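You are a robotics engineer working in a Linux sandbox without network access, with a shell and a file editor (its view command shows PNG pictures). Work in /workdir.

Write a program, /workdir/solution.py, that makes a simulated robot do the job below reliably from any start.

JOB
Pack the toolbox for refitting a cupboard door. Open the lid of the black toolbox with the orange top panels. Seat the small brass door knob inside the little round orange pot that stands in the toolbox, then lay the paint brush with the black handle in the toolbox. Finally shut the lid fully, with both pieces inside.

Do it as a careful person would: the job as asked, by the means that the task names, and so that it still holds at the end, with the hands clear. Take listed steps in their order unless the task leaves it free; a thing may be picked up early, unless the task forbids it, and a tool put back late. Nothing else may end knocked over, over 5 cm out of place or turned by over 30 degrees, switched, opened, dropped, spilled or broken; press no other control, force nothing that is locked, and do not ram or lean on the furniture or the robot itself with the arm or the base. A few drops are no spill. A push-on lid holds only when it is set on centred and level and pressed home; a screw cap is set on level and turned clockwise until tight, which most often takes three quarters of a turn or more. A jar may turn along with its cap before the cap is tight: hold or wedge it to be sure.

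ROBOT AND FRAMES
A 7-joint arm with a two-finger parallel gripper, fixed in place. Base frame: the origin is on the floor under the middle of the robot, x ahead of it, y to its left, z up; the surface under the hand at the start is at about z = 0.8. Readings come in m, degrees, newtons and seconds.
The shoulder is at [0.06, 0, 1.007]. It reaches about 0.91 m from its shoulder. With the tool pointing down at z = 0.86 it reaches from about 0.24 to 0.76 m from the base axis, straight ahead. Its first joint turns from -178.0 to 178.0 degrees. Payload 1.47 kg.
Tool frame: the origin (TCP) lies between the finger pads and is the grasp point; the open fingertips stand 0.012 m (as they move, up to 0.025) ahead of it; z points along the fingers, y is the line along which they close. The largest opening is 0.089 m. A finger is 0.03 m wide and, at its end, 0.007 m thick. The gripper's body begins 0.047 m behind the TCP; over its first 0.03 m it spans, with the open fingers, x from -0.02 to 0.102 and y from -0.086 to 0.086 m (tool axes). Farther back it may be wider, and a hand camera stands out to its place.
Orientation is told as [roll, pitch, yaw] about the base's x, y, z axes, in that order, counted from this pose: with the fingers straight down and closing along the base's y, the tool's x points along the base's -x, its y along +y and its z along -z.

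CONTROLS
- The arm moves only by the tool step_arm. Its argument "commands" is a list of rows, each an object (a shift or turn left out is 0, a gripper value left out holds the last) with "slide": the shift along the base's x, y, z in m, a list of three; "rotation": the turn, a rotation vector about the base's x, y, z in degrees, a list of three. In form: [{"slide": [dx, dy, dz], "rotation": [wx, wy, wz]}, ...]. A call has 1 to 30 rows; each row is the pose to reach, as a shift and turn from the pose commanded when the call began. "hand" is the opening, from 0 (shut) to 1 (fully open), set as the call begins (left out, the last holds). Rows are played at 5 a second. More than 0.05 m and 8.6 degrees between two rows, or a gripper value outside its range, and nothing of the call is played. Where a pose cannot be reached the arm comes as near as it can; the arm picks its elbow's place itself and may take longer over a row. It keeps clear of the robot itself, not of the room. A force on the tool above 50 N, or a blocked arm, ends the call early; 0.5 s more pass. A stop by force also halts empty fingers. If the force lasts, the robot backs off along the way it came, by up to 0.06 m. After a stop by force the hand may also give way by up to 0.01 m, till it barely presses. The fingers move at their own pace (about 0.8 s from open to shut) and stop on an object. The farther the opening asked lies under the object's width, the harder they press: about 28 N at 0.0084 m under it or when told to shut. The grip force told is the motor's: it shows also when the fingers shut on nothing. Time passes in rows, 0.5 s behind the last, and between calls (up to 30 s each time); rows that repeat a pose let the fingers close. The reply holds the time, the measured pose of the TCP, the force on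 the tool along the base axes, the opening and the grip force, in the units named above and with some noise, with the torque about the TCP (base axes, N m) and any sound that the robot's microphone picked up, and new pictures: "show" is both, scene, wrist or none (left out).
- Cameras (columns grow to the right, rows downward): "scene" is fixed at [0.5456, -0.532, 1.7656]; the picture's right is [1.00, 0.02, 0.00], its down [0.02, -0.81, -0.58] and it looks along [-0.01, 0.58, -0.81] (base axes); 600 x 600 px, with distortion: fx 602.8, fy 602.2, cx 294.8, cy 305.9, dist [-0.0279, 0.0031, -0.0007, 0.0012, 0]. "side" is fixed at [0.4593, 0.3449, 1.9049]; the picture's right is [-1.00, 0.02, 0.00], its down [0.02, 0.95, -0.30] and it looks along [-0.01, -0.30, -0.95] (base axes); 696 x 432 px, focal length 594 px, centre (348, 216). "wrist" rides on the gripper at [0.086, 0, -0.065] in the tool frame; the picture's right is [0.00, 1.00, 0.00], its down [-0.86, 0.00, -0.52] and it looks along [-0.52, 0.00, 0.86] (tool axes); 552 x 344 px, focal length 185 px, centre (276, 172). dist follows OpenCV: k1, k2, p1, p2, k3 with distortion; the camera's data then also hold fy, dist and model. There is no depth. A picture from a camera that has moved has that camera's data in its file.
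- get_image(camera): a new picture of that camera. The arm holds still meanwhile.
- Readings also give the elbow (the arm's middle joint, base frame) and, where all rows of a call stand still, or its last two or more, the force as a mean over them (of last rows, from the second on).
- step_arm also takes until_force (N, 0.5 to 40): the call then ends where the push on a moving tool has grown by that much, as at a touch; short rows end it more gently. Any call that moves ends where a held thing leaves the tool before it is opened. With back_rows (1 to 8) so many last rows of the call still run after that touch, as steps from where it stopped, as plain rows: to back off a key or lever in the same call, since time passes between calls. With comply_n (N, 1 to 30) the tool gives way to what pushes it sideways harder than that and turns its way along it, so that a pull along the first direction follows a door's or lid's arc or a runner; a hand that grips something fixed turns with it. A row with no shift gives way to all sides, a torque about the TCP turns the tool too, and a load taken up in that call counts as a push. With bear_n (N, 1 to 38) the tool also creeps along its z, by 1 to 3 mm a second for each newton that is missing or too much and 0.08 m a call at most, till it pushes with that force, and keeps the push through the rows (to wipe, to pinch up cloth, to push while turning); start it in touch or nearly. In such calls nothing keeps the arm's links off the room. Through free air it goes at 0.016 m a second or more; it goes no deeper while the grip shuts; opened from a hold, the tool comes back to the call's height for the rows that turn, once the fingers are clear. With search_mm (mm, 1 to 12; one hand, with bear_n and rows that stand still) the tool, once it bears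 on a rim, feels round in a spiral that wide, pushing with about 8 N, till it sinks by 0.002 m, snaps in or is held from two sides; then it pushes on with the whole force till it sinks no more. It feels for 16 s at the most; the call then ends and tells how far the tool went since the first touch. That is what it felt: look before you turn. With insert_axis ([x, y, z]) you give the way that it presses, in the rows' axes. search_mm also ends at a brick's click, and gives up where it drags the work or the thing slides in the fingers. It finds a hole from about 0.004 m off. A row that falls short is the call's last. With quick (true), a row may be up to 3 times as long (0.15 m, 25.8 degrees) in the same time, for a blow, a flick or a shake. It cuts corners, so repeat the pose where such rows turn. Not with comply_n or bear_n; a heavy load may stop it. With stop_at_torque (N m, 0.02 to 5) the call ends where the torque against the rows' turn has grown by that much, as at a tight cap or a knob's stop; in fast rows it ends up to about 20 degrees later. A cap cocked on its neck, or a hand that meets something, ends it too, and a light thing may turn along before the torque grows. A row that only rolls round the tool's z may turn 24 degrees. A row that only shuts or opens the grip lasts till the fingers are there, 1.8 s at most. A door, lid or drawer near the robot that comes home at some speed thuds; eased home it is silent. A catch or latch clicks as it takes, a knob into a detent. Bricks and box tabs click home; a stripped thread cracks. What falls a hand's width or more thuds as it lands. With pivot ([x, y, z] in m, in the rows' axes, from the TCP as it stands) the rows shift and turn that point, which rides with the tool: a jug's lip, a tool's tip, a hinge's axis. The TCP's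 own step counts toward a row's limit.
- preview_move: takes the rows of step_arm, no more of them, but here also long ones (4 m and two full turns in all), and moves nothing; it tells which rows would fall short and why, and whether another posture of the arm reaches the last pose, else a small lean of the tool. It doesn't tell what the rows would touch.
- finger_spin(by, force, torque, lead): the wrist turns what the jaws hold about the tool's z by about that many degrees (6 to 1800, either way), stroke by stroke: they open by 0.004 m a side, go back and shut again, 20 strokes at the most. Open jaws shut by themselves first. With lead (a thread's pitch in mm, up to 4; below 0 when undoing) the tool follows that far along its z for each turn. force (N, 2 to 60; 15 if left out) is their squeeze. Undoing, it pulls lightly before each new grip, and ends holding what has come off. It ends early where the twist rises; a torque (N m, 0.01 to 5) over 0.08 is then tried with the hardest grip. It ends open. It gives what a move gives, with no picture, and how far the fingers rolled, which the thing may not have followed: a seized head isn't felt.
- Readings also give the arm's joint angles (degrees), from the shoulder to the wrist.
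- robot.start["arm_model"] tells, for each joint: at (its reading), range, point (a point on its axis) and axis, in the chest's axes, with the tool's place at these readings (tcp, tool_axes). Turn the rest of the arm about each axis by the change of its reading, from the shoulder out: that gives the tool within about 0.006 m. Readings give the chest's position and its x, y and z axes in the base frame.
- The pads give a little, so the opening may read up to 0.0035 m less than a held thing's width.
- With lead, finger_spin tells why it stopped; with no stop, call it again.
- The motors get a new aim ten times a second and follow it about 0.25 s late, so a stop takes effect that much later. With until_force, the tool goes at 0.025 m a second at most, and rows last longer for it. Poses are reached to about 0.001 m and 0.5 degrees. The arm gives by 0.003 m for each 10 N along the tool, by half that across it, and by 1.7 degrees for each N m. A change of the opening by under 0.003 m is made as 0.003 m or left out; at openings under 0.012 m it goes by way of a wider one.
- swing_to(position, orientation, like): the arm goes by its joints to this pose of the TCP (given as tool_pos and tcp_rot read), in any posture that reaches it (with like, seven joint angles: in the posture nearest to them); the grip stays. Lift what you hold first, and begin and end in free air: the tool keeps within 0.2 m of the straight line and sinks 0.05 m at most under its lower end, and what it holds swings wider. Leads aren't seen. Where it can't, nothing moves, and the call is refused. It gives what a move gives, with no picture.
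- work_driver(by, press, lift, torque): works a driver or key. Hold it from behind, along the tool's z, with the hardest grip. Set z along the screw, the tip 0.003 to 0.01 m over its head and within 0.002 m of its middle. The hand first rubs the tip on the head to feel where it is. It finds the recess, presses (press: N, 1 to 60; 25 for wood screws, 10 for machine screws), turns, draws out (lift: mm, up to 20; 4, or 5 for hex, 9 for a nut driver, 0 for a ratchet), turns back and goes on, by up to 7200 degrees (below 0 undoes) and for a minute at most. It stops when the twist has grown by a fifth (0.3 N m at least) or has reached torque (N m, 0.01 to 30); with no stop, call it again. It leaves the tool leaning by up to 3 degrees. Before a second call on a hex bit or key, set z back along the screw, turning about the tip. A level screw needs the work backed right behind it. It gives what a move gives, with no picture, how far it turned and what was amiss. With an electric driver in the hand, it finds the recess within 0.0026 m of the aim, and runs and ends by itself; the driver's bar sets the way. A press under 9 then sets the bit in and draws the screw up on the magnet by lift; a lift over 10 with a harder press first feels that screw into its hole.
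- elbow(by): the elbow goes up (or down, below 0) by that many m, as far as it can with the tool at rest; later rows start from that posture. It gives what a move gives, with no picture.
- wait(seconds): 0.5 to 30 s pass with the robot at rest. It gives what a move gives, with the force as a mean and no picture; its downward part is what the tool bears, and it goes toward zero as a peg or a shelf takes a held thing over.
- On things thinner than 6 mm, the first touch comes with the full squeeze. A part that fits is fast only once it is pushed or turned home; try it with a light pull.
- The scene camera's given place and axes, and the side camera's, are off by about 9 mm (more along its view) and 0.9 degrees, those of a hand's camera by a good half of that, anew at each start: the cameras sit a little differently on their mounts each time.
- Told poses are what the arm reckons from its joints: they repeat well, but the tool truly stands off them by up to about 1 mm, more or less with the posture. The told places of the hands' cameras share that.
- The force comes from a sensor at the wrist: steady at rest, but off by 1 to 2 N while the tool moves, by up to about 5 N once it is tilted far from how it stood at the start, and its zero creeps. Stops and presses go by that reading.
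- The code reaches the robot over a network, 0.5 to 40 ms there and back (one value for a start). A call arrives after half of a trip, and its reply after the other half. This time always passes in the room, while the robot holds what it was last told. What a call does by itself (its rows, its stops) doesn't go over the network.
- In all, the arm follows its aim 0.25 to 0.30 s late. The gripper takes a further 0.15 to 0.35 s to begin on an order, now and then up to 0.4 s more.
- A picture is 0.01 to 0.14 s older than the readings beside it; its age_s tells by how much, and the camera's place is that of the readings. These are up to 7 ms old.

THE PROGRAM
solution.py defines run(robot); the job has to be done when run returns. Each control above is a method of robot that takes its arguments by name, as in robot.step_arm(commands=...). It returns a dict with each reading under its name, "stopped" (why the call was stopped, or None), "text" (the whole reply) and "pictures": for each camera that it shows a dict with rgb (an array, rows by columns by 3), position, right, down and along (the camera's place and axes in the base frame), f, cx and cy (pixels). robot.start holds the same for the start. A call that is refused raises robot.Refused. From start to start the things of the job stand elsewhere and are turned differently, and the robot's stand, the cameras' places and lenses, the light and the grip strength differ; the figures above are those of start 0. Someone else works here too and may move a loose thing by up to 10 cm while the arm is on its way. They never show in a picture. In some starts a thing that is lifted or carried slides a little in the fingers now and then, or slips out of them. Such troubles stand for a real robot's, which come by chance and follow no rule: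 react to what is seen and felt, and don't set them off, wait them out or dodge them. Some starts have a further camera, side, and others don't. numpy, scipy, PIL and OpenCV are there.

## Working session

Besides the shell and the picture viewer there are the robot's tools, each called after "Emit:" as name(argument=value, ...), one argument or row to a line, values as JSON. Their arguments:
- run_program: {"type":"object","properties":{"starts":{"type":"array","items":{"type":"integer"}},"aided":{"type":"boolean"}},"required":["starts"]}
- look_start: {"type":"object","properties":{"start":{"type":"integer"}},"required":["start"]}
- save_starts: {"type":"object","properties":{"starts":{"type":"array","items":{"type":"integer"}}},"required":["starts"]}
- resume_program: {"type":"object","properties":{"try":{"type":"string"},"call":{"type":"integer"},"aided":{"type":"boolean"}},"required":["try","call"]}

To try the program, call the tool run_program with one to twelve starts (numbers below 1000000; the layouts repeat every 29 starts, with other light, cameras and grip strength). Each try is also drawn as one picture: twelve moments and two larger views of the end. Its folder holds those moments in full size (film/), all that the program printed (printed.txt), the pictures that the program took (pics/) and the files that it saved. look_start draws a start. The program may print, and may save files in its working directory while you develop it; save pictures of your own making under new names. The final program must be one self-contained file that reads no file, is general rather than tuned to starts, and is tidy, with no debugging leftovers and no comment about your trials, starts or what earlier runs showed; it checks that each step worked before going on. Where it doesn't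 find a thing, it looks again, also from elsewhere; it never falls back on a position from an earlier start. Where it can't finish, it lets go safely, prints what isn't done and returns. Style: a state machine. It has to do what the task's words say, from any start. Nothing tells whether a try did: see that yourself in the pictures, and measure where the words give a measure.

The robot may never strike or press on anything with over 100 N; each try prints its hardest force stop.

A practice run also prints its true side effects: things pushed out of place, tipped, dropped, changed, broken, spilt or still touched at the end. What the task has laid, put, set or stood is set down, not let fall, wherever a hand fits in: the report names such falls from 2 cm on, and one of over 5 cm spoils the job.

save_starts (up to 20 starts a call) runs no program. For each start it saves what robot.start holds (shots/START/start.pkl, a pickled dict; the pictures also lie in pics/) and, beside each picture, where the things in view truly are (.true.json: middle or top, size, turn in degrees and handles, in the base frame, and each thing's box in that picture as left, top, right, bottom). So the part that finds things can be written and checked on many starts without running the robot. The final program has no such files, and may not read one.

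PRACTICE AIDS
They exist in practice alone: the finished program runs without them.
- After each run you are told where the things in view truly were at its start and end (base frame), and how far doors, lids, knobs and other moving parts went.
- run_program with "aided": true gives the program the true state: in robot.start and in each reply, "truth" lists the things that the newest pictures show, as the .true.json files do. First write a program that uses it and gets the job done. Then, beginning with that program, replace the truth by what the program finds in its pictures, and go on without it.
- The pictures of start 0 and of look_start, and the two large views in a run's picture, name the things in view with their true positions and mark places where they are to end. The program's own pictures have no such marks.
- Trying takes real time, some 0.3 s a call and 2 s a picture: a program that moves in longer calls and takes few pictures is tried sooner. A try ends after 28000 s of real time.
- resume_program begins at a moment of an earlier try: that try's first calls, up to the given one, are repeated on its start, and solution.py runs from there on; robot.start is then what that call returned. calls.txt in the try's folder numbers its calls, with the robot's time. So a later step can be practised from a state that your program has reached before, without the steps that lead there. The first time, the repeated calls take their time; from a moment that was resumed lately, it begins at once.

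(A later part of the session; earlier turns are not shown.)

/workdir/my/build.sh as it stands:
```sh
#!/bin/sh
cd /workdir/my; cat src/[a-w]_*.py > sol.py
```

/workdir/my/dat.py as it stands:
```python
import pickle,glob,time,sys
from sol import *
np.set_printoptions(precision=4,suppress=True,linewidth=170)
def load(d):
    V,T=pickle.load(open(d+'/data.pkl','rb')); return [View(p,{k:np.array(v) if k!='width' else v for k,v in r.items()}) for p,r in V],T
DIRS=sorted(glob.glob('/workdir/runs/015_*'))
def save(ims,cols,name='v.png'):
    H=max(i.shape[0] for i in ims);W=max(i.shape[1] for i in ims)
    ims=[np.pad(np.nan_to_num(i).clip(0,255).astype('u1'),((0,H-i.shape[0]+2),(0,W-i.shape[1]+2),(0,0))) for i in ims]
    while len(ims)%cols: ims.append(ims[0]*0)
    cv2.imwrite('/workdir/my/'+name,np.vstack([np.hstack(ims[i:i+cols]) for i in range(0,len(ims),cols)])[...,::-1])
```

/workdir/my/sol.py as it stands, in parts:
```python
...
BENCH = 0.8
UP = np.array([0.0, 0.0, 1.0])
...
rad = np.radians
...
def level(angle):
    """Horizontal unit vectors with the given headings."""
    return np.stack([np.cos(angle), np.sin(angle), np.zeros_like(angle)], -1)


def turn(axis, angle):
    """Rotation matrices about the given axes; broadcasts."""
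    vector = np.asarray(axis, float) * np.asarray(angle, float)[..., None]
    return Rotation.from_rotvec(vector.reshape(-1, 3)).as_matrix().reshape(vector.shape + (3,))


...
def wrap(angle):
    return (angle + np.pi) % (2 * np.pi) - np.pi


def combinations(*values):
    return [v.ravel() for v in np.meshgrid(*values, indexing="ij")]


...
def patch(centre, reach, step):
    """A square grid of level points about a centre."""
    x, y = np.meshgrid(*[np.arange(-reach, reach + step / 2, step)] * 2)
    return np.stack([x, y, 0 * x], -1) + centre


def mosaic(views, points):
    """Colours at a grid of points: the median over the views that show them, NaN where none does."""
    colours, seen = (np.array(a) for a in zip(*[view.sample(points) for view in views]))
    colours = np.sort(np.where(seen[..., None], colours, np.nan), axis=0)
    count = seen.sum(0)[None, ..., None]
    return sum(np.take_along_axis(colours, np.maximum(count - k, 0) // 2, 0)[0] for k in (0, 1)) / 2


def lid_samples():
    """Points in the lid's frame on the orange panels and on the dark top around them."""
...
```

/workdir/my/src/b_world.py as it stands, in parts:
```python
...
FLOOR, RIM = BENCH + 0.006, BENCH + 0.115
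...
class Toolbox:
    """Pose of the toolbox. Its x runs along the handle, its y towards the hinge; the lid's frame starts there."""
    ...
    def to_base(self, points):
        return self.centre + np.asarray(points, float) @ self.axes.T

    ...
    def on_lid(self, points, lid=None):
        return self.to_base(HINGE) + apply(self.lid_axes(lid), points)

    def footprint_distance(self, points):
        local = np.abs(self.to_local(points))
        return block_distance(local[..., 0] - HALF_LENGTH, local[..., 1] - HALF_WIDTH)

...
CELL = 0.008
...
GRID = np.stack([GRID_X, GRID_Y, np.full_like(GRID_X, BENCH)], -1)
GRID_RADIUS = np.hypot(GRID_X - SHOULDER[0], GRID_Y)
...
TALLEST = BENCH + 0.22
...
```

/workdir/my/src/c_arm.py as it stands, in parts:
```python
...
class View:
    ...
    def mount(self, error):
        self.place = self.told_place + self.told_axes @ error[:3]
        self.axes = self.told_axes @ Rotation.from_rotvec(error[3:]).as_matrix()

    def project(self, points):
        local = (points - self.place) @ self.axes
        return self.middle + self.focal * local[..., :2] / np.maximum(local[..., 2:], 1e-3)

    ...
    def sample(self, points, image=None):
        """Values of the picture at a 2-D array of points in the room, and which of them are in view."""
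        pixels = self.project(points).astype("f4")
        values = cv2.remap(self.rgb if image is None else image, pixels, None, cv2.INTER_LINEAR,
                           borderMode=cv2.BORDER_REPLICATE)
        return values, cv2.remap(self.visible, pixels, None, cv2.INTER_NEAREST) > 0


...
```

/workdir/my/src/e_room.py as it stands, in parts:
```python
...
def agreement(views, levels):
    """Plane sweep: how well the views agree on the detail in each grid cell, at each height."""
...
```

View /workdir/my/v2.png

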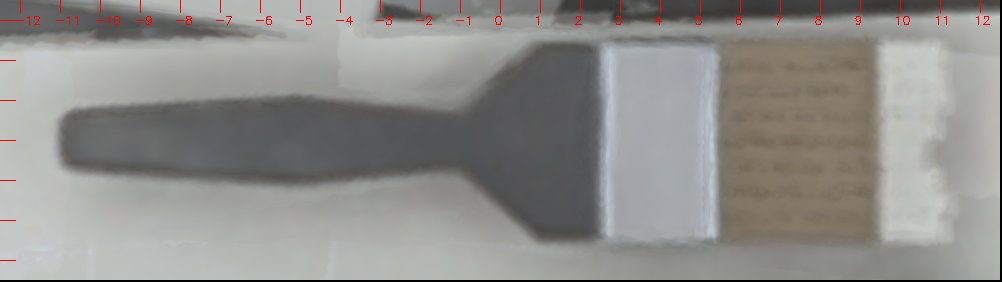

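View /workdir/my/v.png

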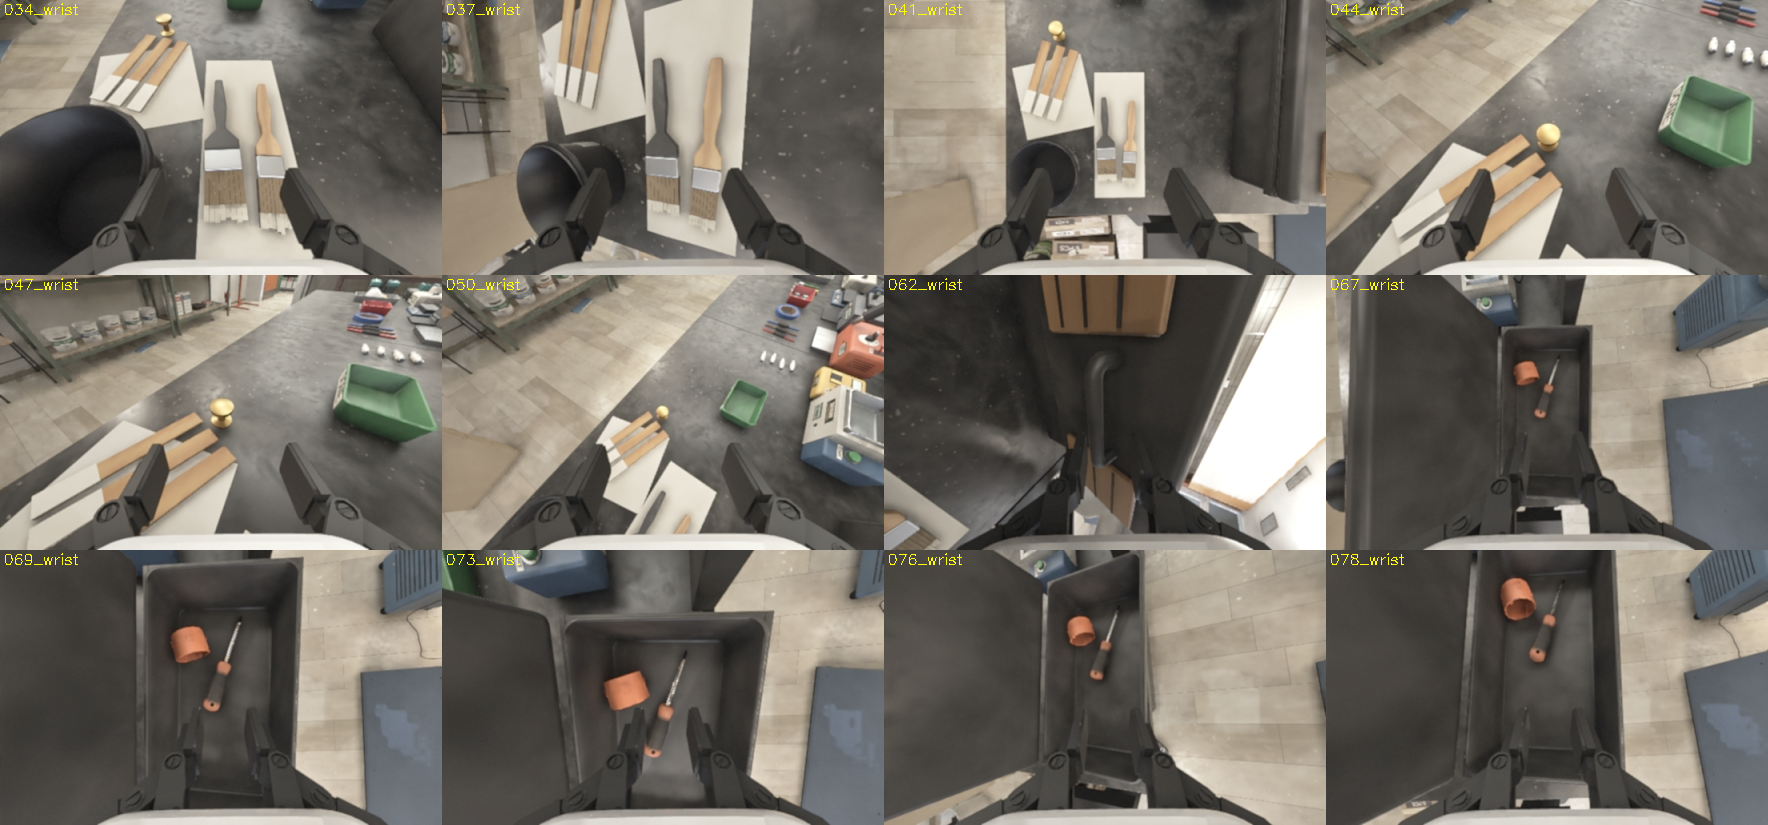

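```bash
cd /workdir/my
cat >> src/e_room.py <<'E'


def ramp(values, low, high):
    return np.clip((values - low) / (high - low), 0, 1)


def tones(rgb, grey):
    """Brightness, warmth and hue (0 red, 1 yellow) of colours, measured against the lid's dark grey."""
    red, green, blue = np.moveaxis(np.nan_to_num(rgb) / grey, -1, 0)
    total = red + green + blue
    return total / 3, (red - blue) / (total + 0.7), (green - blue) / np.maximum(red - blue, 0.02)


def disc(radius, step):
    return (np.linalg.norm(patch(0, np.ceil(radius / step) * step, step), axis=-1) <= radius).astype("f4")


def disc_contrast(image, radius, rim, step):
    """Mean of an image over a disc about each pixel, and its mean over the ring around that."""
    outer = disc(radius + rim, step)
    inner = disc(radius, step)
    inner = np.pad(inner, (len(outer) - len(inner)) // 2)
    return [cv2.filter2D(image.astype("f4"), -1, k / k.sum()) for k in (inner, outer - inner)]


def past_the_box(views, box):
    """Copies of the views with the shut toolbox masked out."""
    corners = box.to_base(np.column_stack(combinations([-.218, .218], [-.118, .118], [BENCH, RIM + 0.045])))
    views = [copy.copy(view) for view in views]
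    for view in views:
        view.visible = view.visible.copy()
        if ((corners - view.place) @ view.axes[:, 2]).min() > 0.02:
            cv2.fillConvexPoly(view.visible, cv2.convexHull(view.project(corners).astype("i4")), 0)
    return views


def map_heights(views, box, grey):
    """Heights of the things around the toolbox, from the plane sweep and from the dark mouths of open tubs."""
    levels = np.arange(BENCH - 3 * CELL, TALLEST + 3 * CELL, CELL)
    scores = agreement(views, levels)
    peaks = (scores > 0.15) & (scores > 0.8 * scores.max(0))
    labels, count = ndimage.label(peaks)
    mass = ndimage.sum(scores - 0.15, labels, np.arange(count + 1))
    found = (peaks & (mass[labels] > 2.0)).any(0) & (scores.argmax(0) < len(levels) - 2)
    heights = np.where(found, levels[scores.argmax(0)], BENCH).clip(BENCH)
    tall = ndimage.binary_closing(heights > BENCH + 0.17, disc(0.09, CELL))
    heights[tall] = np.maximum(heights[tall], BENCH + 0.2)

    brightness = tones(mosaic(views, GRID + 0.085 * UP), grey)[0]
    inside, around = disc_contrast((brightness > 0.05) & (brightness < 0.4), 0.07, 0.03, CELL)
    score = inside - around
    if score.max() > 0.5:
        tub = np.linalg.norm(GRID - GRID.reshape(-1, 3)[score.argmax()], axis=-1) < 0.08
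        heights[tub] = BENCH + 0.088
    heights[(box.footprint_distance(GRID) < 0.012) | (GRID_RADIUS < 0.15)] = BENCH
    seen = sum(view.sample(GRID + 0.1 * UP)[1].astype(int) for view in views)
    return np.where((seen < 2) & (GRID_RADIUS > 0.24), TALLEST, heights)


class Bench:
    """Plan of the bench top: how far each grid cell lies inside its edge, where it is bare, and where things lie."""

    def __init__(self, views, box, grey):
        self.heights = map_heights(views, box, grey)
        views = past_the_box(views, box)
        dark, seen = 0, 0
        for view in views:
            colours, visible = view.sample(GRID)
            brightness, warm, _ = tones(colours, grey)
            dark = dark + (visible & (brightness < 1.8) & (np.abs(warm) < 0.03))
            seen = seen + visible
        self.bare = (seen >= 2) & (dark > 0.6 * seen) & (self.heights < BENCH + 0.02)
        labels, _ = ndimage.label(ndimage.binary_opening(self.bare & (dark > 0.75 * seen), disc(0.02, CELL)))
        beside = labels[(box.footprint_distance(GRID) < 0.08) & (GRID_RADIUS > 0.25) & (labels > 0)]
        top = np.isin(labels, beside) & (GRID_RADIUS > 0.25) | (np.linalg.norm(GRID - box.centre, axis=-1) < 0.803)
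        area = np.zeros(top.shape, "u1")
        cv2.fillConvexPoly(area, cv2.convexHull(np.argwhere(top)[:, ::-1].astype("i4")), 1)
        self.depth = ndimage.distance_transform_edt(area) * CELL
        brightness, warm, _ = tones(mosaic(views, GRID + 0.008 * UP), grey)
        nearby = ndimage.binary_dilation(area, disc(0.016, CELL))
        self.low = nearby & (warm > 0.07) & (box.footprint_distance(GRID) > 0)
        self.paper = (area > 0) & (brightness > 2) & (np.abs(warm) < 0.03) & (self.heights < BENCH + 0.02)
E
sed -i 's/| (np.linalg.norm(GRID - box.centre, axis=-1) < 0.803)/| (box.footprint_distance(GRID) < -0.08)/' src/e_room.py
cat > src/f_things.py <<'E'


# ---------------------------------------------------------------- finding the knob, the brush and the pot

def brass(rgb, grey):
    brightness, warm, hue = tones(rgb, grey)
    return ramp(warm, 0.03, 0.07) * ramp(hue, 0.52, 0.62) * (hue < 1.15) * (brightness > 0.6)


def orange(rgb, grey):
    brightness, warm, hue = tones(rgb, grey)
    return ramp(warm, 0.07, 0.14) * ramp(hue, 0.5, 0.42)


def knob_candidates(views, centre, reach, grey):
    """Middles of small round brass patches at the height of centre, best first."""
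    step = 0.003
    points = patch(centre, reach, step)
    image = brass(mosaic(views, points), grey)
    score = disc_contrast(image, 0.015, 0.01, step)[0] - 2.5 * disc_contrast(image, 0.027, 0.02, step)[1]
    peaks = (score == ndimage.maximum_filter(score, 21)) & (score > 0.3)
    return points[peaks][np.argsort(-score[peaks])]


def rings(*profile):
    """Points on a solid of revolution about z, given as (radius, height) pairs."""
    return np.vstack([r * level(rad(np.arange(0, 360, 15.0))) + z * UP for r, z in profile])


KNOB_HEAD, KNOB_WIDTH = 0.029, 0.032
KNOB = rings((0.0152, 0.0), (0.0152, 0.003), (0.0162, 0.028), (0.0145, 0.032), (0.008, 0.035))
POT_RADIUS, POT_HEIGHT = 0.033, 0.044
POT = rings((0.0315, 0.0), (0.0335, POT_HEIGHT))
COMPASS = level(rad(np.arange(0, 360, 15.0)))[:, :2]


class Round:
    """A solid of revolution that stands on a level surface, or lies on it with its top towards heading."""

    def __init__(self, shape, place, heading=None):
        self.shape, self.place, self.heading = shape, np.asarray(place, float), heading
        self.upright = heading is None

    def points(self):
        if self.upright:
            return self.place + self.shape
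        lying = (self.shape - UP * self.shape[:, 2].max() / 2) @ (turn(UP, self.heading) @ turn([0, 1, 0], np.pi / 2)).T
        return self.place + lying - UP * lying[:, 2].min()


def outline(view, strength, seed, size):
    """Extent, in each compass direction of the picture, of the coloured patch at a point; None if there is none."""
    pixel = view.project(seed)
    span = size * view.focal / max((seed - view.place) @ view.axes[:, 2], 0.02)
    rows, columns = np.indices(strength.shape)
    distance = np.hypot(columns - pixel[0], rows - pixel[1]) / span
    mask = cv2.morphologyEx((strength > 0.4).astype("u1"), cv2.MORPH_OPEN, np.ones((2, 2), "u1")) * (distance < 1.05)
    labels, _ = ndimage.label(cv2.dilate(mask, np.ones((3, 3), "u1")))
    mask = (mask > 0) & np.isin(labels, labels[(distance < 0.45) & (mask > 0)])
    if mask.sum() < 0.2 * span ** 2 or view.visible[distance < 0.5].sum() < 0.7 * span ** 2:
        return None
    return (np.argwhere(mask)[:, ::-1] @ COMPASS.T).max(0) + 0.3


def fit_round(views, strength, shape, seed, floor, grey, may_lie=True):
    """Fits a standing or lying solid to its outlines in the views. Returns it and its misfit in m, or None."""
    size = 2 * np.abs(shape[:, 0]).max()
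    seen = [(view, outline(view, strength(view.rgb, grey), seed, 1.1 * size)) for view in views]
    seen = [(view, extent) for view, extent in seen if extent is not None]
    if not seen:
        return None

    def solid(values):
        return Round(shape, [values[0], values[1], floor], *values[2:])

    def misfit(values):
        points = solid(values).points()
        return np.concatenate([((view.project(points) @ COMPASS.T).max(0) - extent)
                               * ((seed - view.place) @ view.axes[:, 2]) / view.focal for view, extent in seen])

    best = None
    for heading in [[]] + [[h] for h in rad(np.arange(0, 360, 45)) if may_lie]:
        result = least_squares(misfit, [*seed[:2], *heading], loss="cauchy", f_scale=0.002, max_nfev=20,
                               x_scale=[0.01, 0.01, 0.3][:2 + len(heading)])
        error = np.abs(result.fun).mean()
        if best is None or error * (1.5 if heading else 1) < best[2]:
            best = (solid(result.x), error, error * (1.5 if heading else 1))
    return best[:2]


BRUSH_EDGE = np.array([(-0.110, 0.007), (-0.05, 0.0105), (-0.01, 0.007), (0.009, 0.0245), (0.11, 0.0245)])
BRUSH_BANDS = (0.0245, 0.0545, 0.094)
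BRUSH_THICKNESS = 0.016


class Brush:
    """The black-handled brush lying flat; its x runs from the handle to the bristles."""

    def __init__(self, place, yaw):
        self.place, self.yaw, self.axes = np.asarray(place, float), yaw, turn(UP, yaw)

    def points(self):
        return self.place + brush_outline() @ self.axes.T


def brush_outline():
    x, side = combinations(np.linspace(-0.11, 0.11, 23), [-1, 0, 1])
    return np.column_stack([x, side * np.interp(x, *BRUSH_EDGE.T), 0 * x])


def place_points(poses, points):
    """Points of a thing's own frame, for each of its poses (x, y, z, yaw)."""
    return np.swapaxes(turn(UP, poses[:, 3]) @ points.T, 1, 2) + poses[:, None, :3]


def brush_candidates(views, centre, reach, grey):
    """Brushes lying at the height of centre, best first: brown bristles, a steel band, then a black handle."""
    step = 0.003
    points = patch(centre + 0.012 * UP, reach, step)
    brightness, warm, _ = tones(mosaic(views, points), grey)
    brown = ramp(warm, 0.035, 0.065) * ramp(warm, 0.16, 0.13) * ramp(brightness, 2.6, 2.0)
    steel = ramp(brightness, 1.2, 1.7) * (0.4 + 0.6 * ramp(warm, 0.005, -0.012)) * ramp(warm, 0.05, 0.02)
    black = ramp(brightness, 1.8, 1.35) * ramp(np.abs(warm), 0.06, 0.03) * (brightness > 0.05)
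    parts = [(brown, [.062, .075, .088], [-.019, -.007, .007, .019]), (steel, [.031, .04, .048], [-.018, 0, .018]),
             (black, [.009, .018], [-.017, 0, .017]), (black, [-.1, -.08, -.06, -.04, -.02, -.005], [0]),
             (1 - brown, [.104], [-.018, 0, .018])]
    likely = cv2.blur(brown, (11, 11))
    seeds = points[(likely > 0.45) & (likely > ndimage.maximum_filter(likely, 9) - 0.1)]
    seeds = seeds[::len(seeds) // 1500 + 1]
    if not len(seeds):
        return []
    index, yaw = combinations(np.arange(len(seeds)), rad(np.arange(0, 360, 5)))
    poses = np.column_stack([seeds[index] - 0.075 * level(yaw) - 0.012 * UP, yaw])
    score = 1.0
    for image, xs, ys in parts:
        cells = (place_points(poses, np.column_stack(combinations(xs, ys, [0.0]))) - points[0, 0]) / step
        score = score * ndimage.map_coordinates(image, [cells[..., 1], cells[..., 0]], order=1).mean(1)
    found = []
    while score.max() > 0.3 and len(found) < 3:
        best = poses[score.argmax()]
        found.append(Brush(best[:3], best[3]))
        score[(np.linalg.norm(poses[:, :2] - best[:2], axis=1) < 0.04) & (np.abs(wrap(poses[:, 3] - best[3])) < 0.6)] = 0
    return found


def fit_brush(views, brush):
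    """Refines a brush's pose on its outline and on the bands across its head."""
    x, side = combinations(np.r_[np.linspace(-0.1, -0.02, 9), -0.003, 0.003, np.linspace(0.014, 0.09, 8)], [-1, 1])
    band, y = combinations(BRUSH_BANDS, np.linspace(-0.02, 0.02, 5))
    marks = np.vstack([np.column_stack([x, side * np.interp(x, *BRUSH_EDGE.T), 0.01 + 0 * x]),
                       np.column_stack([band, y, 0.014 + 0 * y])])
    normals = np.array([[0, 1, 0]] * len(x) + [[1, 0, 0]] * len(y))
    pose = np.array([*brush.place, brush.yaw])
    for step in (0.002, 0.0007):
        offsets = step * np.arange(-4, 5)
        poses = pose + np.column_stack(combinations(offsets, offsets, [0], 12 * offsets))
        score = 0
        for view in views:
            (a, seen), (b, _) = (view.sample(place_points(poses, marks + s * (0.001 + step / 2) * normals)) for s in (1, -1))
            change = np.linalg.norm(np.log((a + 10) / (b + 10)), axis=-1)
            score = score + np.where(seen.all(0), np.sqrt(change), 0).sum(1)
        pose = poses[np.argmax(score)] if np.max(score) > 0 else pose
    return Brush(pose[:3], pose[3])
E
./build.sh
cat > t11.py <<'E'
from dat import *
cal=pickle.load(open('cal.pkl','rb'))
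ims=[];B={}
for d in DIRS:
    V,T=load(d); p,m=cal[d]
    for v in V: v.mount(m)
    box=Toolbox(*p); t=time.time()
    grey=np.nanmedian(mosaic(V[:14],box.on_lid(lid_samples()[1])[None])[0],0)
    b=Bench(V[:14],box,grey); t1=time.time()-t; W=past_the_box(V[:14],box)
    K=knob_candidates(W,np.array([.3,0,.825]),0.9,grey); k=np.array(T['cupboard knob'][0]['centre'])
    f=fit_round([V[16]],brass,KNOB,K[0]*[1,1,0]+.818*UP,BENCH,grey); t2=time.time()-t
    C=brush_candidates(W,np.array([.3,0,.8]),0.9,grey); tb=T['paint brush'][0]; e=lambda c:np.round([*(1000*(c.place[:2]-tb['centre'][:2])),np.degrees(wrap(c.yaw-rad(tb['yaw'])))],1)
    C2=brush_candidates([V[17]],C[0].place,0.25,grey)
    print(d[-2:],len(K),np.round(1000*(K[0]-k)[:2]),np.round(1000*(f[0].place-k)[:2],1),f[0].upright,'%.1f'%(1000*f[1]),'|',len(C),len(C2),e(C[0]),e(C2[0]),e(fit_brush([V[17]],C2[0])),'%.1f %.1f %.1f'%(t1,t2,time.time()-t))
    im=255*(np.nan_to_num(mosaic(W,GRID))/255)**.7*np.where(b.depth>0,1,.55)[...,None]
    im[b.bare&(b.depth>0)]+=[0,0,50]; im[b.paper]=255; im[b.low]=[255,0,255]
    col=cv2.applyColorMap(((b.heights-.76)/.3*255).clip(0,255).astype('u1'),cv2.COLORMAP_TURBO)[...,::-1]; hi=(b.heights>.822); im[hi]=col[hi]; im[b.heights==TALLEST]=[60,0,0]
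    im[abs(box.footprint_distance(GRID))<.005]=[255,255,0]
    ims.append(cv2.resize(im[:,30:].clip(0,255).astype('u1'),None,fx=2,fy=2,interpolation=cv2.INTER_NEAREST)); B[d]=b
pickle.dump(B,open('bench.pkl','wb'))
save(ims,5)
E
python3 t11.py
```

```text
Traceback (most recent call last):
  File "/workdir/my/t11.py", line 14, in <module>
    print(d[-2:],len(K),np.round(1000*(K[0]-k)[:2]),np.round(1000*(f[0].place-k)[:2],1),f[0].upright,'%.1f'%(1000*f[1]),'|',len(C),len(C2),e(C[0]),e(C2[0]),e(fit_brush([V[17]],C2[0])),'%.1f %.1f %.1f'%(t1,t2,time.time()-t))
                                                                                                                                                     ~~^^^
IndexError: list index out of range
```

View /workdir/my/v.png

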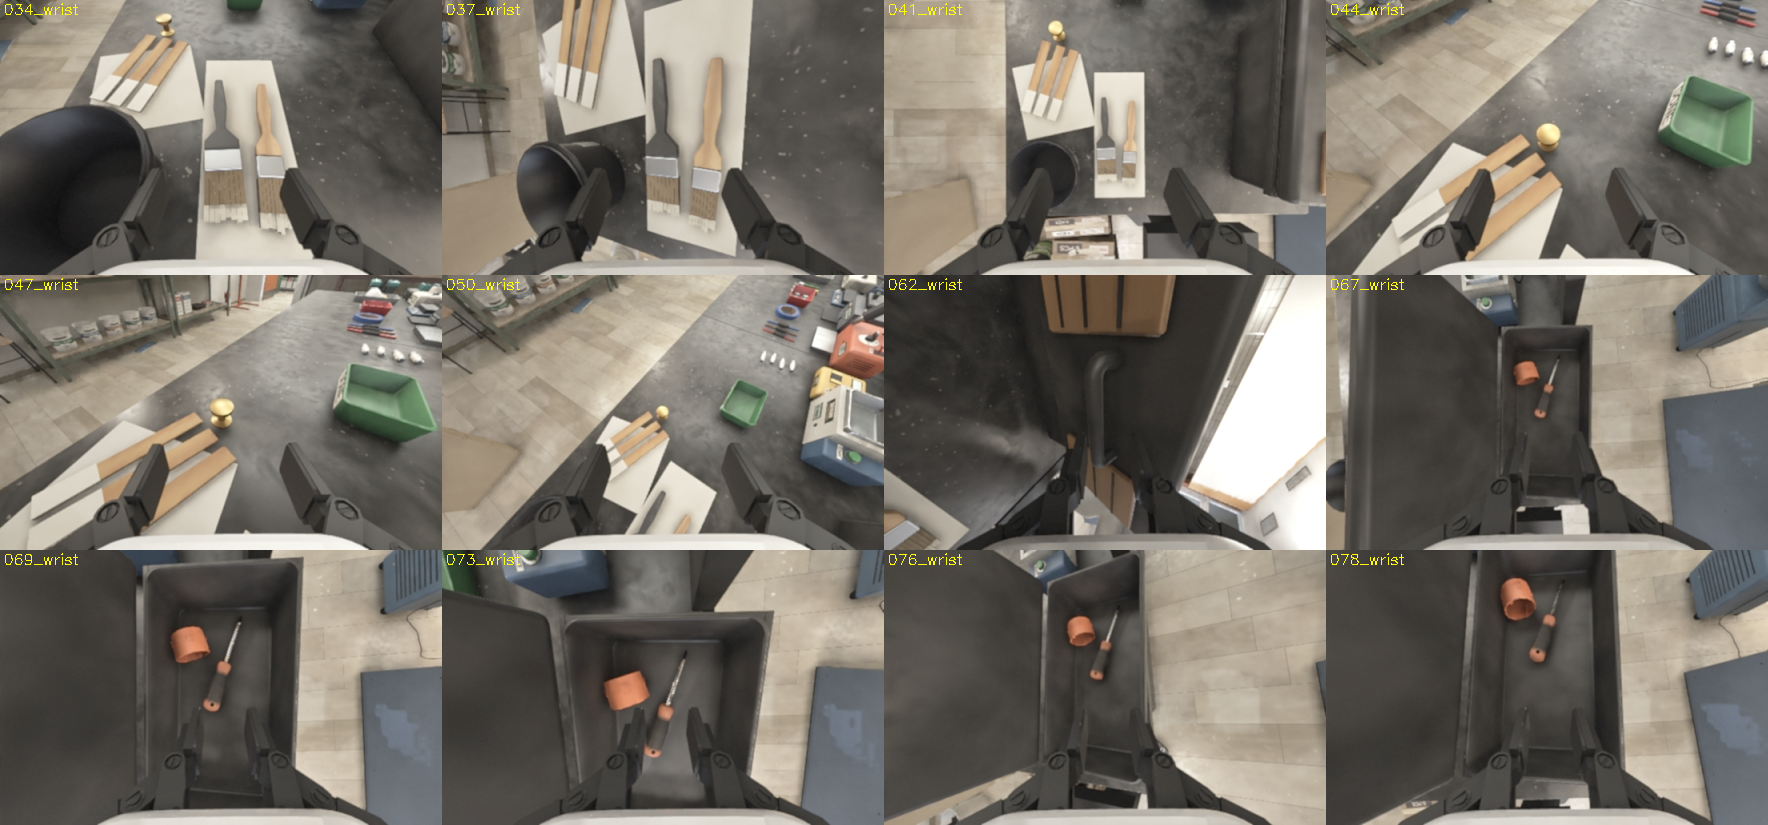

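```bash
cd /workdir/my; ls; wc -l src/*.py; cat src/a_head.py
```

```text
__pycache__
armov.py
bad_loop.txt
build.sh
c60.pkl
cal.pkl
dat.py
dry.py
fit0.py
inside.txt
kin.py
kin0.py
lib.py
m0.png
m1.png
m1.py
m2.png
sheet.py
sol.py
src
st.pkl
st.py
stub.py
stub0.py
sw.pkl
sw.py
t1.py
t10.py
t11.py
t2.py
t3.py
t4.py
t5.py
t6.py
t7.py
t8.py
t9.py
truth.py
v.png
v1.png
v2.png
x17.pkl
  205 src/a_head.py
  188 src/b_world.py
  163 src/c_arm.py
  145 src/d_box.py
  112 src/e_room.py
  163 src/f_things.py
   30 src/h_plan.py
   25 src/x_collect.py
 1031 total
"""Packs the toolbox: lid open, brass knob into the orange pot, black brush into the box, lid shut."""
import copy

import cv2
import numpy as np
from scipy import ndimage
from scipy.optimize import least_squares
from scipy.spatial.transform import Rotation

BENCH = 0.8
UP = np.array([0.0, 0.0, 1.0])
FULL_OPENING = 0.089
rad = np.radians


class Setback(Exception):
    """A step did not work out; the state machine decides what to try next."""


# ---------------------------------------------------------------- geometry

def unit(v):
    v = np.asarray(v, float)
    return v / np.maximum(np.linalg.norm(v, axis=-1, keepdims=True), 1e-12)


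def level(angle):
    """Horizontal unit vectors with the given headings."""
    return np.stack([np.cos(angle), np.sin(angle), np.zeros_like(angle)], -1)


def turn(axis, angle):
    """Rotation matrices about the given axes; broadcasts."""
    vector = np.asarray(axis, float) * np.asarray(angle, float)[..., None]
    return Rotation.from_rotvec(vector.reshape(-1, 3)).as_matrix().reshape(vector.shape + (3,))


def turn_between(target, source):
    """Rotation vectors that take the source frames to the target frames."""
    m = target @ np.swapaxes(source, -1, -2)
    v = 0.5 * np.stack([m[..., 2, 1] - m[..., 1, 2], m[..., 0, 2] - m[..., 2, 0], m[..., 1, 0] - m[..., 0, 1]], -1)
    sine = np.linalg.norm(v, axis=-1, keepdims=True)
    cosine = (np.trace(m, axis1=-2, axis2=-1)[..., None] - 1) / 2
    return v * np.arctan2(sine, cosine) / np.maximum(sine, 1e-9)


def hand_frame(heading, pitch=0.0, roll=0.0):
    """Tool axes with the camera towards heading; pitch leans the fingers that way, roll across it."""
    heading, pitch, roll = np.broadcast_arrays(heading, pitch, roll)
    return turn(UP, heading) @ turn([1, 0, 0], roll) @ turn([0, -1, 0], pitch) @ np.diag([1.0, -1.0, -1.0])


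def apply(frames, vectors):
    return (frames @ np.asarray(vectors, float)[..., None])[..., 0]


def wrap(angle):
    return (angle + np.pi) % (2 * np.pi) - np.pi


def combinations(*values):
    return [v.ravel() for v in np.meshgrid(*values, indexing="ij")]


def block_distance(*excess):
    """Signed distance to a block, from how far a point lies outside it along each axis."""
    outside = np.sqrt(sum(np.maximum(e, 0) ** 2 for e in excess))
    return outside + np.minimum(np.maximum.reduce(excess), 0)


def segment_distance(points, a, b):
    offset, along = points - a[:, None], (b - a)[:, None]
    t = np.clip((offset * along).sum(-1) / (along * along).sum(-1), 0, 1)
    return np.linalg.norm(offset - t[..., None] * along, axis=-1)


# ---------------------------------------------------------------- the arm's model

SHOULDER = np.array([0.06, 0.0, 1.007])
POLE = np.array([-0.11, 0.17])
JOINT_LOW = rad([-172, -113, -172, 30, -172, -92, -172])
JOINT_HIGH = rad([172, 115, 172, 172, 172, 170, 172])
JOINT_OFFSETS = np.array([[0, 0, 0], [0, 0, 0], [0, 0, .293], [.0525, 0, 0], [-.0775, 0, .3425], [0, 0, 0],
                          [-.076, 0, .097]])
FLANGE_TO_TCP = 0.1498
LINK_BALLS = {
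    1: [(0, .06, .07, .058), (0, .02, .13, .055), (0, 0, .19, .052)],
    2: [(0, 0, -.06, .052), (.0525, 0, 0, .054)],
    3: [(0, -.07, 0, .054), (-.04, -.07, .045, .052), (-.0775, -.045, .085, .052), (-.0775, 0, .1, .05),
        (-.0775, 0, .15, .048), (-.0775, 0, .19, .046)],
    4: [(0, -.01, -.125, .04), (0, -.04, -.09, .034), (0, -.055, -.05, .036), (0, -.045, 0, .048)],
    5: [(0, 0, 0, .048), (0, .035, 0, .05), (-.04, .01, 0, .048), (-.076, 0, 0, .046), (-.035, .015, .035, .046),
        (-.076, 0, .05, .042), (-.076, 0, .09, .042)]}
ARM_BALLS = sum(map(len, LINK_BALLS.values()))
PALM_BALLS = [(.004, .027, -.07, .027), (.004, -.027, -.07, .027), (.004, 0, -.07, .027), (0, .016, -.115, .037),
              (0, -.016, -.115, .037), (-.038, 0, -.1, .025), (.087, 0, -.082, .028), (.055, 0, -.11, .016),
              (0, 0, -.165, .04)]
CAMERA_PLACE = np.array([0.086, 0.0, -0.065])
CAMERA_LEAN = rad(31)


def fingertip(opening):
    """How far the fingertips stand ahead of the TCP."""
    return -0.030 + np.sqrt(0.055 ** 2 - (opening / 2 - 0.009) ** 2)


def knuckle(opening):
    return opening / 2 + 0.051 - 0.16 * max(opening - 0.04, 0), fingertip(opening) - 0.068 - 0.2 * max(opening - 0.04, 0)


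def hand_balls(opening):
    """Balls (x, y, z, radius) in the tool frame that fill the hand; the last eight are the finger pads."""
    tip, half = fingertip(opening), opening / 2
    out, back = knuckle(opening)
    balls = list(PALM_BALLS)
    for side in (1, -1):
        balls += [(0, side * (out - .008), back - .004, .009), (0, side * (half + .012), tip - .046, .014)]
    for side, x in zip(*combinations([1, -1], [1, -1])):
        balls += [(x * .012, side * (half + .0035), tip - .004, .004), (x * .009, side * (half + .0065), tip - .02, .007)]
    return np.array(balls)


def forward(q):
    """Joint origins, link frames, TCP and tool axes for joint angles q of shape (..., 7)."""
    q = np.asarray(q, float)
    frame = np.broadcast_to(np.eye(3), q.shape[:-1] + (3, 3))
    place = np.broadcast_to(SHOULDER, q.shape[:-1] + (3,))
    places, frames = [], []
    for i, offset in enumerate(JOINT_OFFSETS):
        x, y, z = frame[..., 0], frame[..., 1], frame[..., 2]
        place = place + offset[0] * x + offset[2] * z
        c, s = np.cos(q[..., i, None]), np.sin(q[..., i, None])
        frame = np.stack([c * x - s * z, y, c * z + s * x] if i % 2 else [c * x + s * y, c * y - s * x, z], -1)
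        places.append(place)
        frames.append(frame)
    return places, frames, place + FLANGE_TO_TCP * frame[..., 2], frame * [-1, -1, 1]


def inverse(q, place, axes, steps, keep_swivel=False):
    """Least joint motion from q to a tool pose, as the robot makes it; also tells where the pose is met."""
    for step in range(steps + 1):
        places, frames, tcp, tool = forward(q)
        error = np.concatenate([place - tcp, 0.3 * turn_between(axes, tool)], -1)
        if step == steps:
            break
        joint_axes = np.stack([f[..., 1 if i % 2 else 2] for i, f in enumerate(frames)], -2)
        rows = np.concatenate([np.cross(joint_axes, tcp[..., None, :] - np.stack(places, -2)), 0.3 * joint_axes], -1)
        if keep_swivel:
            rows[..., 2, :] = 0
        gram = np.swapaxes(rows, -1, -2) @ rows + 3e-5 * np.eye(6)
        change = (rows @ np.linalg.solve(gram, error[..., None]))[..., 0]
        q = q + change * np.minimum(1, 0.5 / np.maximum(np.abs(change).max(-1, keepdims=True), 1e-9))
        q[..., 3] = np.maximum(q[..., 3], rad(26))
    return q, np.linalg.norm(error, axis=-1) < 1e-3


def within_limits(q):
    return ((q > JOINT_LOW) & (q < JOINT_HIGH)).all(-1)


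def postures(place, axes, swivels=(0, 40, -40)):
    """Elbow-up joint solutions for tool poses; returns the pose each belongs to, and the solutions."""
    index, flip, swivel = combinations(np.arange(len(place)), [1, -1], rad(swivels))
    along = axes[index, :, 2]
    flange = place[index] - 0.2468 * along - SHOULDER
    inward = unit(0.15 * UP - flange * [1, 1, 0] - 0.5 * flange * UP)
    wrist = flange + 0.076 * flip[:, None] * unit(inward - along * (inward * along).sum(-1, keepdims=True))
    near = np.linalg.norm(wrist, axis=1) < 0.67
    index, flip, swivel, wrist = index[near], flip[near], swivel[near], wrist[near]
    span, upper, fore = np.clip(np.linalg.norm(wrist, axis=1), 0.1, 0.64), 0.2977, 0.3512
    q = np.zeros((len(index), 7))
    q[:, 3] = np.arccos((span ** 2 - upper ** 2 - fore ** 2) / (2 * upper * fore)) + rad(22.9)
    q[:, 1] = (np.arctan2(np.hypot(wrist[:, 0], wrist[:, 1]), wrist[:, 2]) - rad(10.2)
               - np.arccos(np.clip((span ** 2 + upper ** 2 - fore ** 2) / (2 * span * upper), -1, 1)))
    q[:, 2] = swivel
    reached = forward(q)[0][4] - SHOULDER
    q[:, 0] = np.arctan2(wrist[:, 1], wrist[:, 0]) - np.arctan2(reached[:, 1], reached[:, 0])
    m = np.swapaxes(forward(q)[1][3], -1, -2) @ (axes[index] * [-1, -1, 1])
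    q[:, 4] = np.arctan2(flip * m[:, 1, 2], flip * m[:, 0, 2])
    q[:, 5] = flip * np.arccos(np.clip(m[:, 2, 2], -1, 1))
    q[:, 6] = np.arctan2(flip * m[:, 2, 1], -flip * m[:, 2, 0])
    q, met = inverse(q, place[index], axes[index], 9, keep_swivel=True)
    q = wrap(q)
    good = met & within_limits(q)
    return index[good], q[good]


def ball_centres(q, tool_balls):
    places, frames, tcp, tool = forward(q)
    parts = [(places[i], frames[i], np.array(balls)) for i, balls in LINK_BALLS.items()] + [(tcp, tool, tool_balls)]
    centres = [p[:, None] + np.swapaxes(f @ b[:, :3].T, 1, 2) for p, f, b in parts]
    return np.concatenate(centres, 1).astype("f4"), np.concatenate([b[:, 3] for _, _, b in parts]).astype("f4")


def own_room(centres, radii):
    """Least gap between the arm and itself, its stand and the camera pole."""
    x, y, z = np.moveaxis(centres, -1, 0)
    gap = (np.hypot(x - POLE[0], y - POLE[1]) - 0.05 - radii).min(1)
    outer = slice(15, ARM_BALLS + len(PALM_BALLS) + 4)
    column = np.sqrt((x - SHOULDER[0]) ** 2 + y ** 2 + np.maximum(z - SHOULDER[2], 0) ** 2) - 0.08 - radii
    gap = np.minimum(gap, column[:, 15:].min(1))
    for a, b, part in ((0, 3, outer), (8, 11, slice(ARM_BALLS, None))):
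        distance = segment_distance(centres[:, part], centres[:, a], centres[:, b]) - 0.068 - radii[part]
        gap = np.minimum(gap, distance.min(1))
    return gap
```

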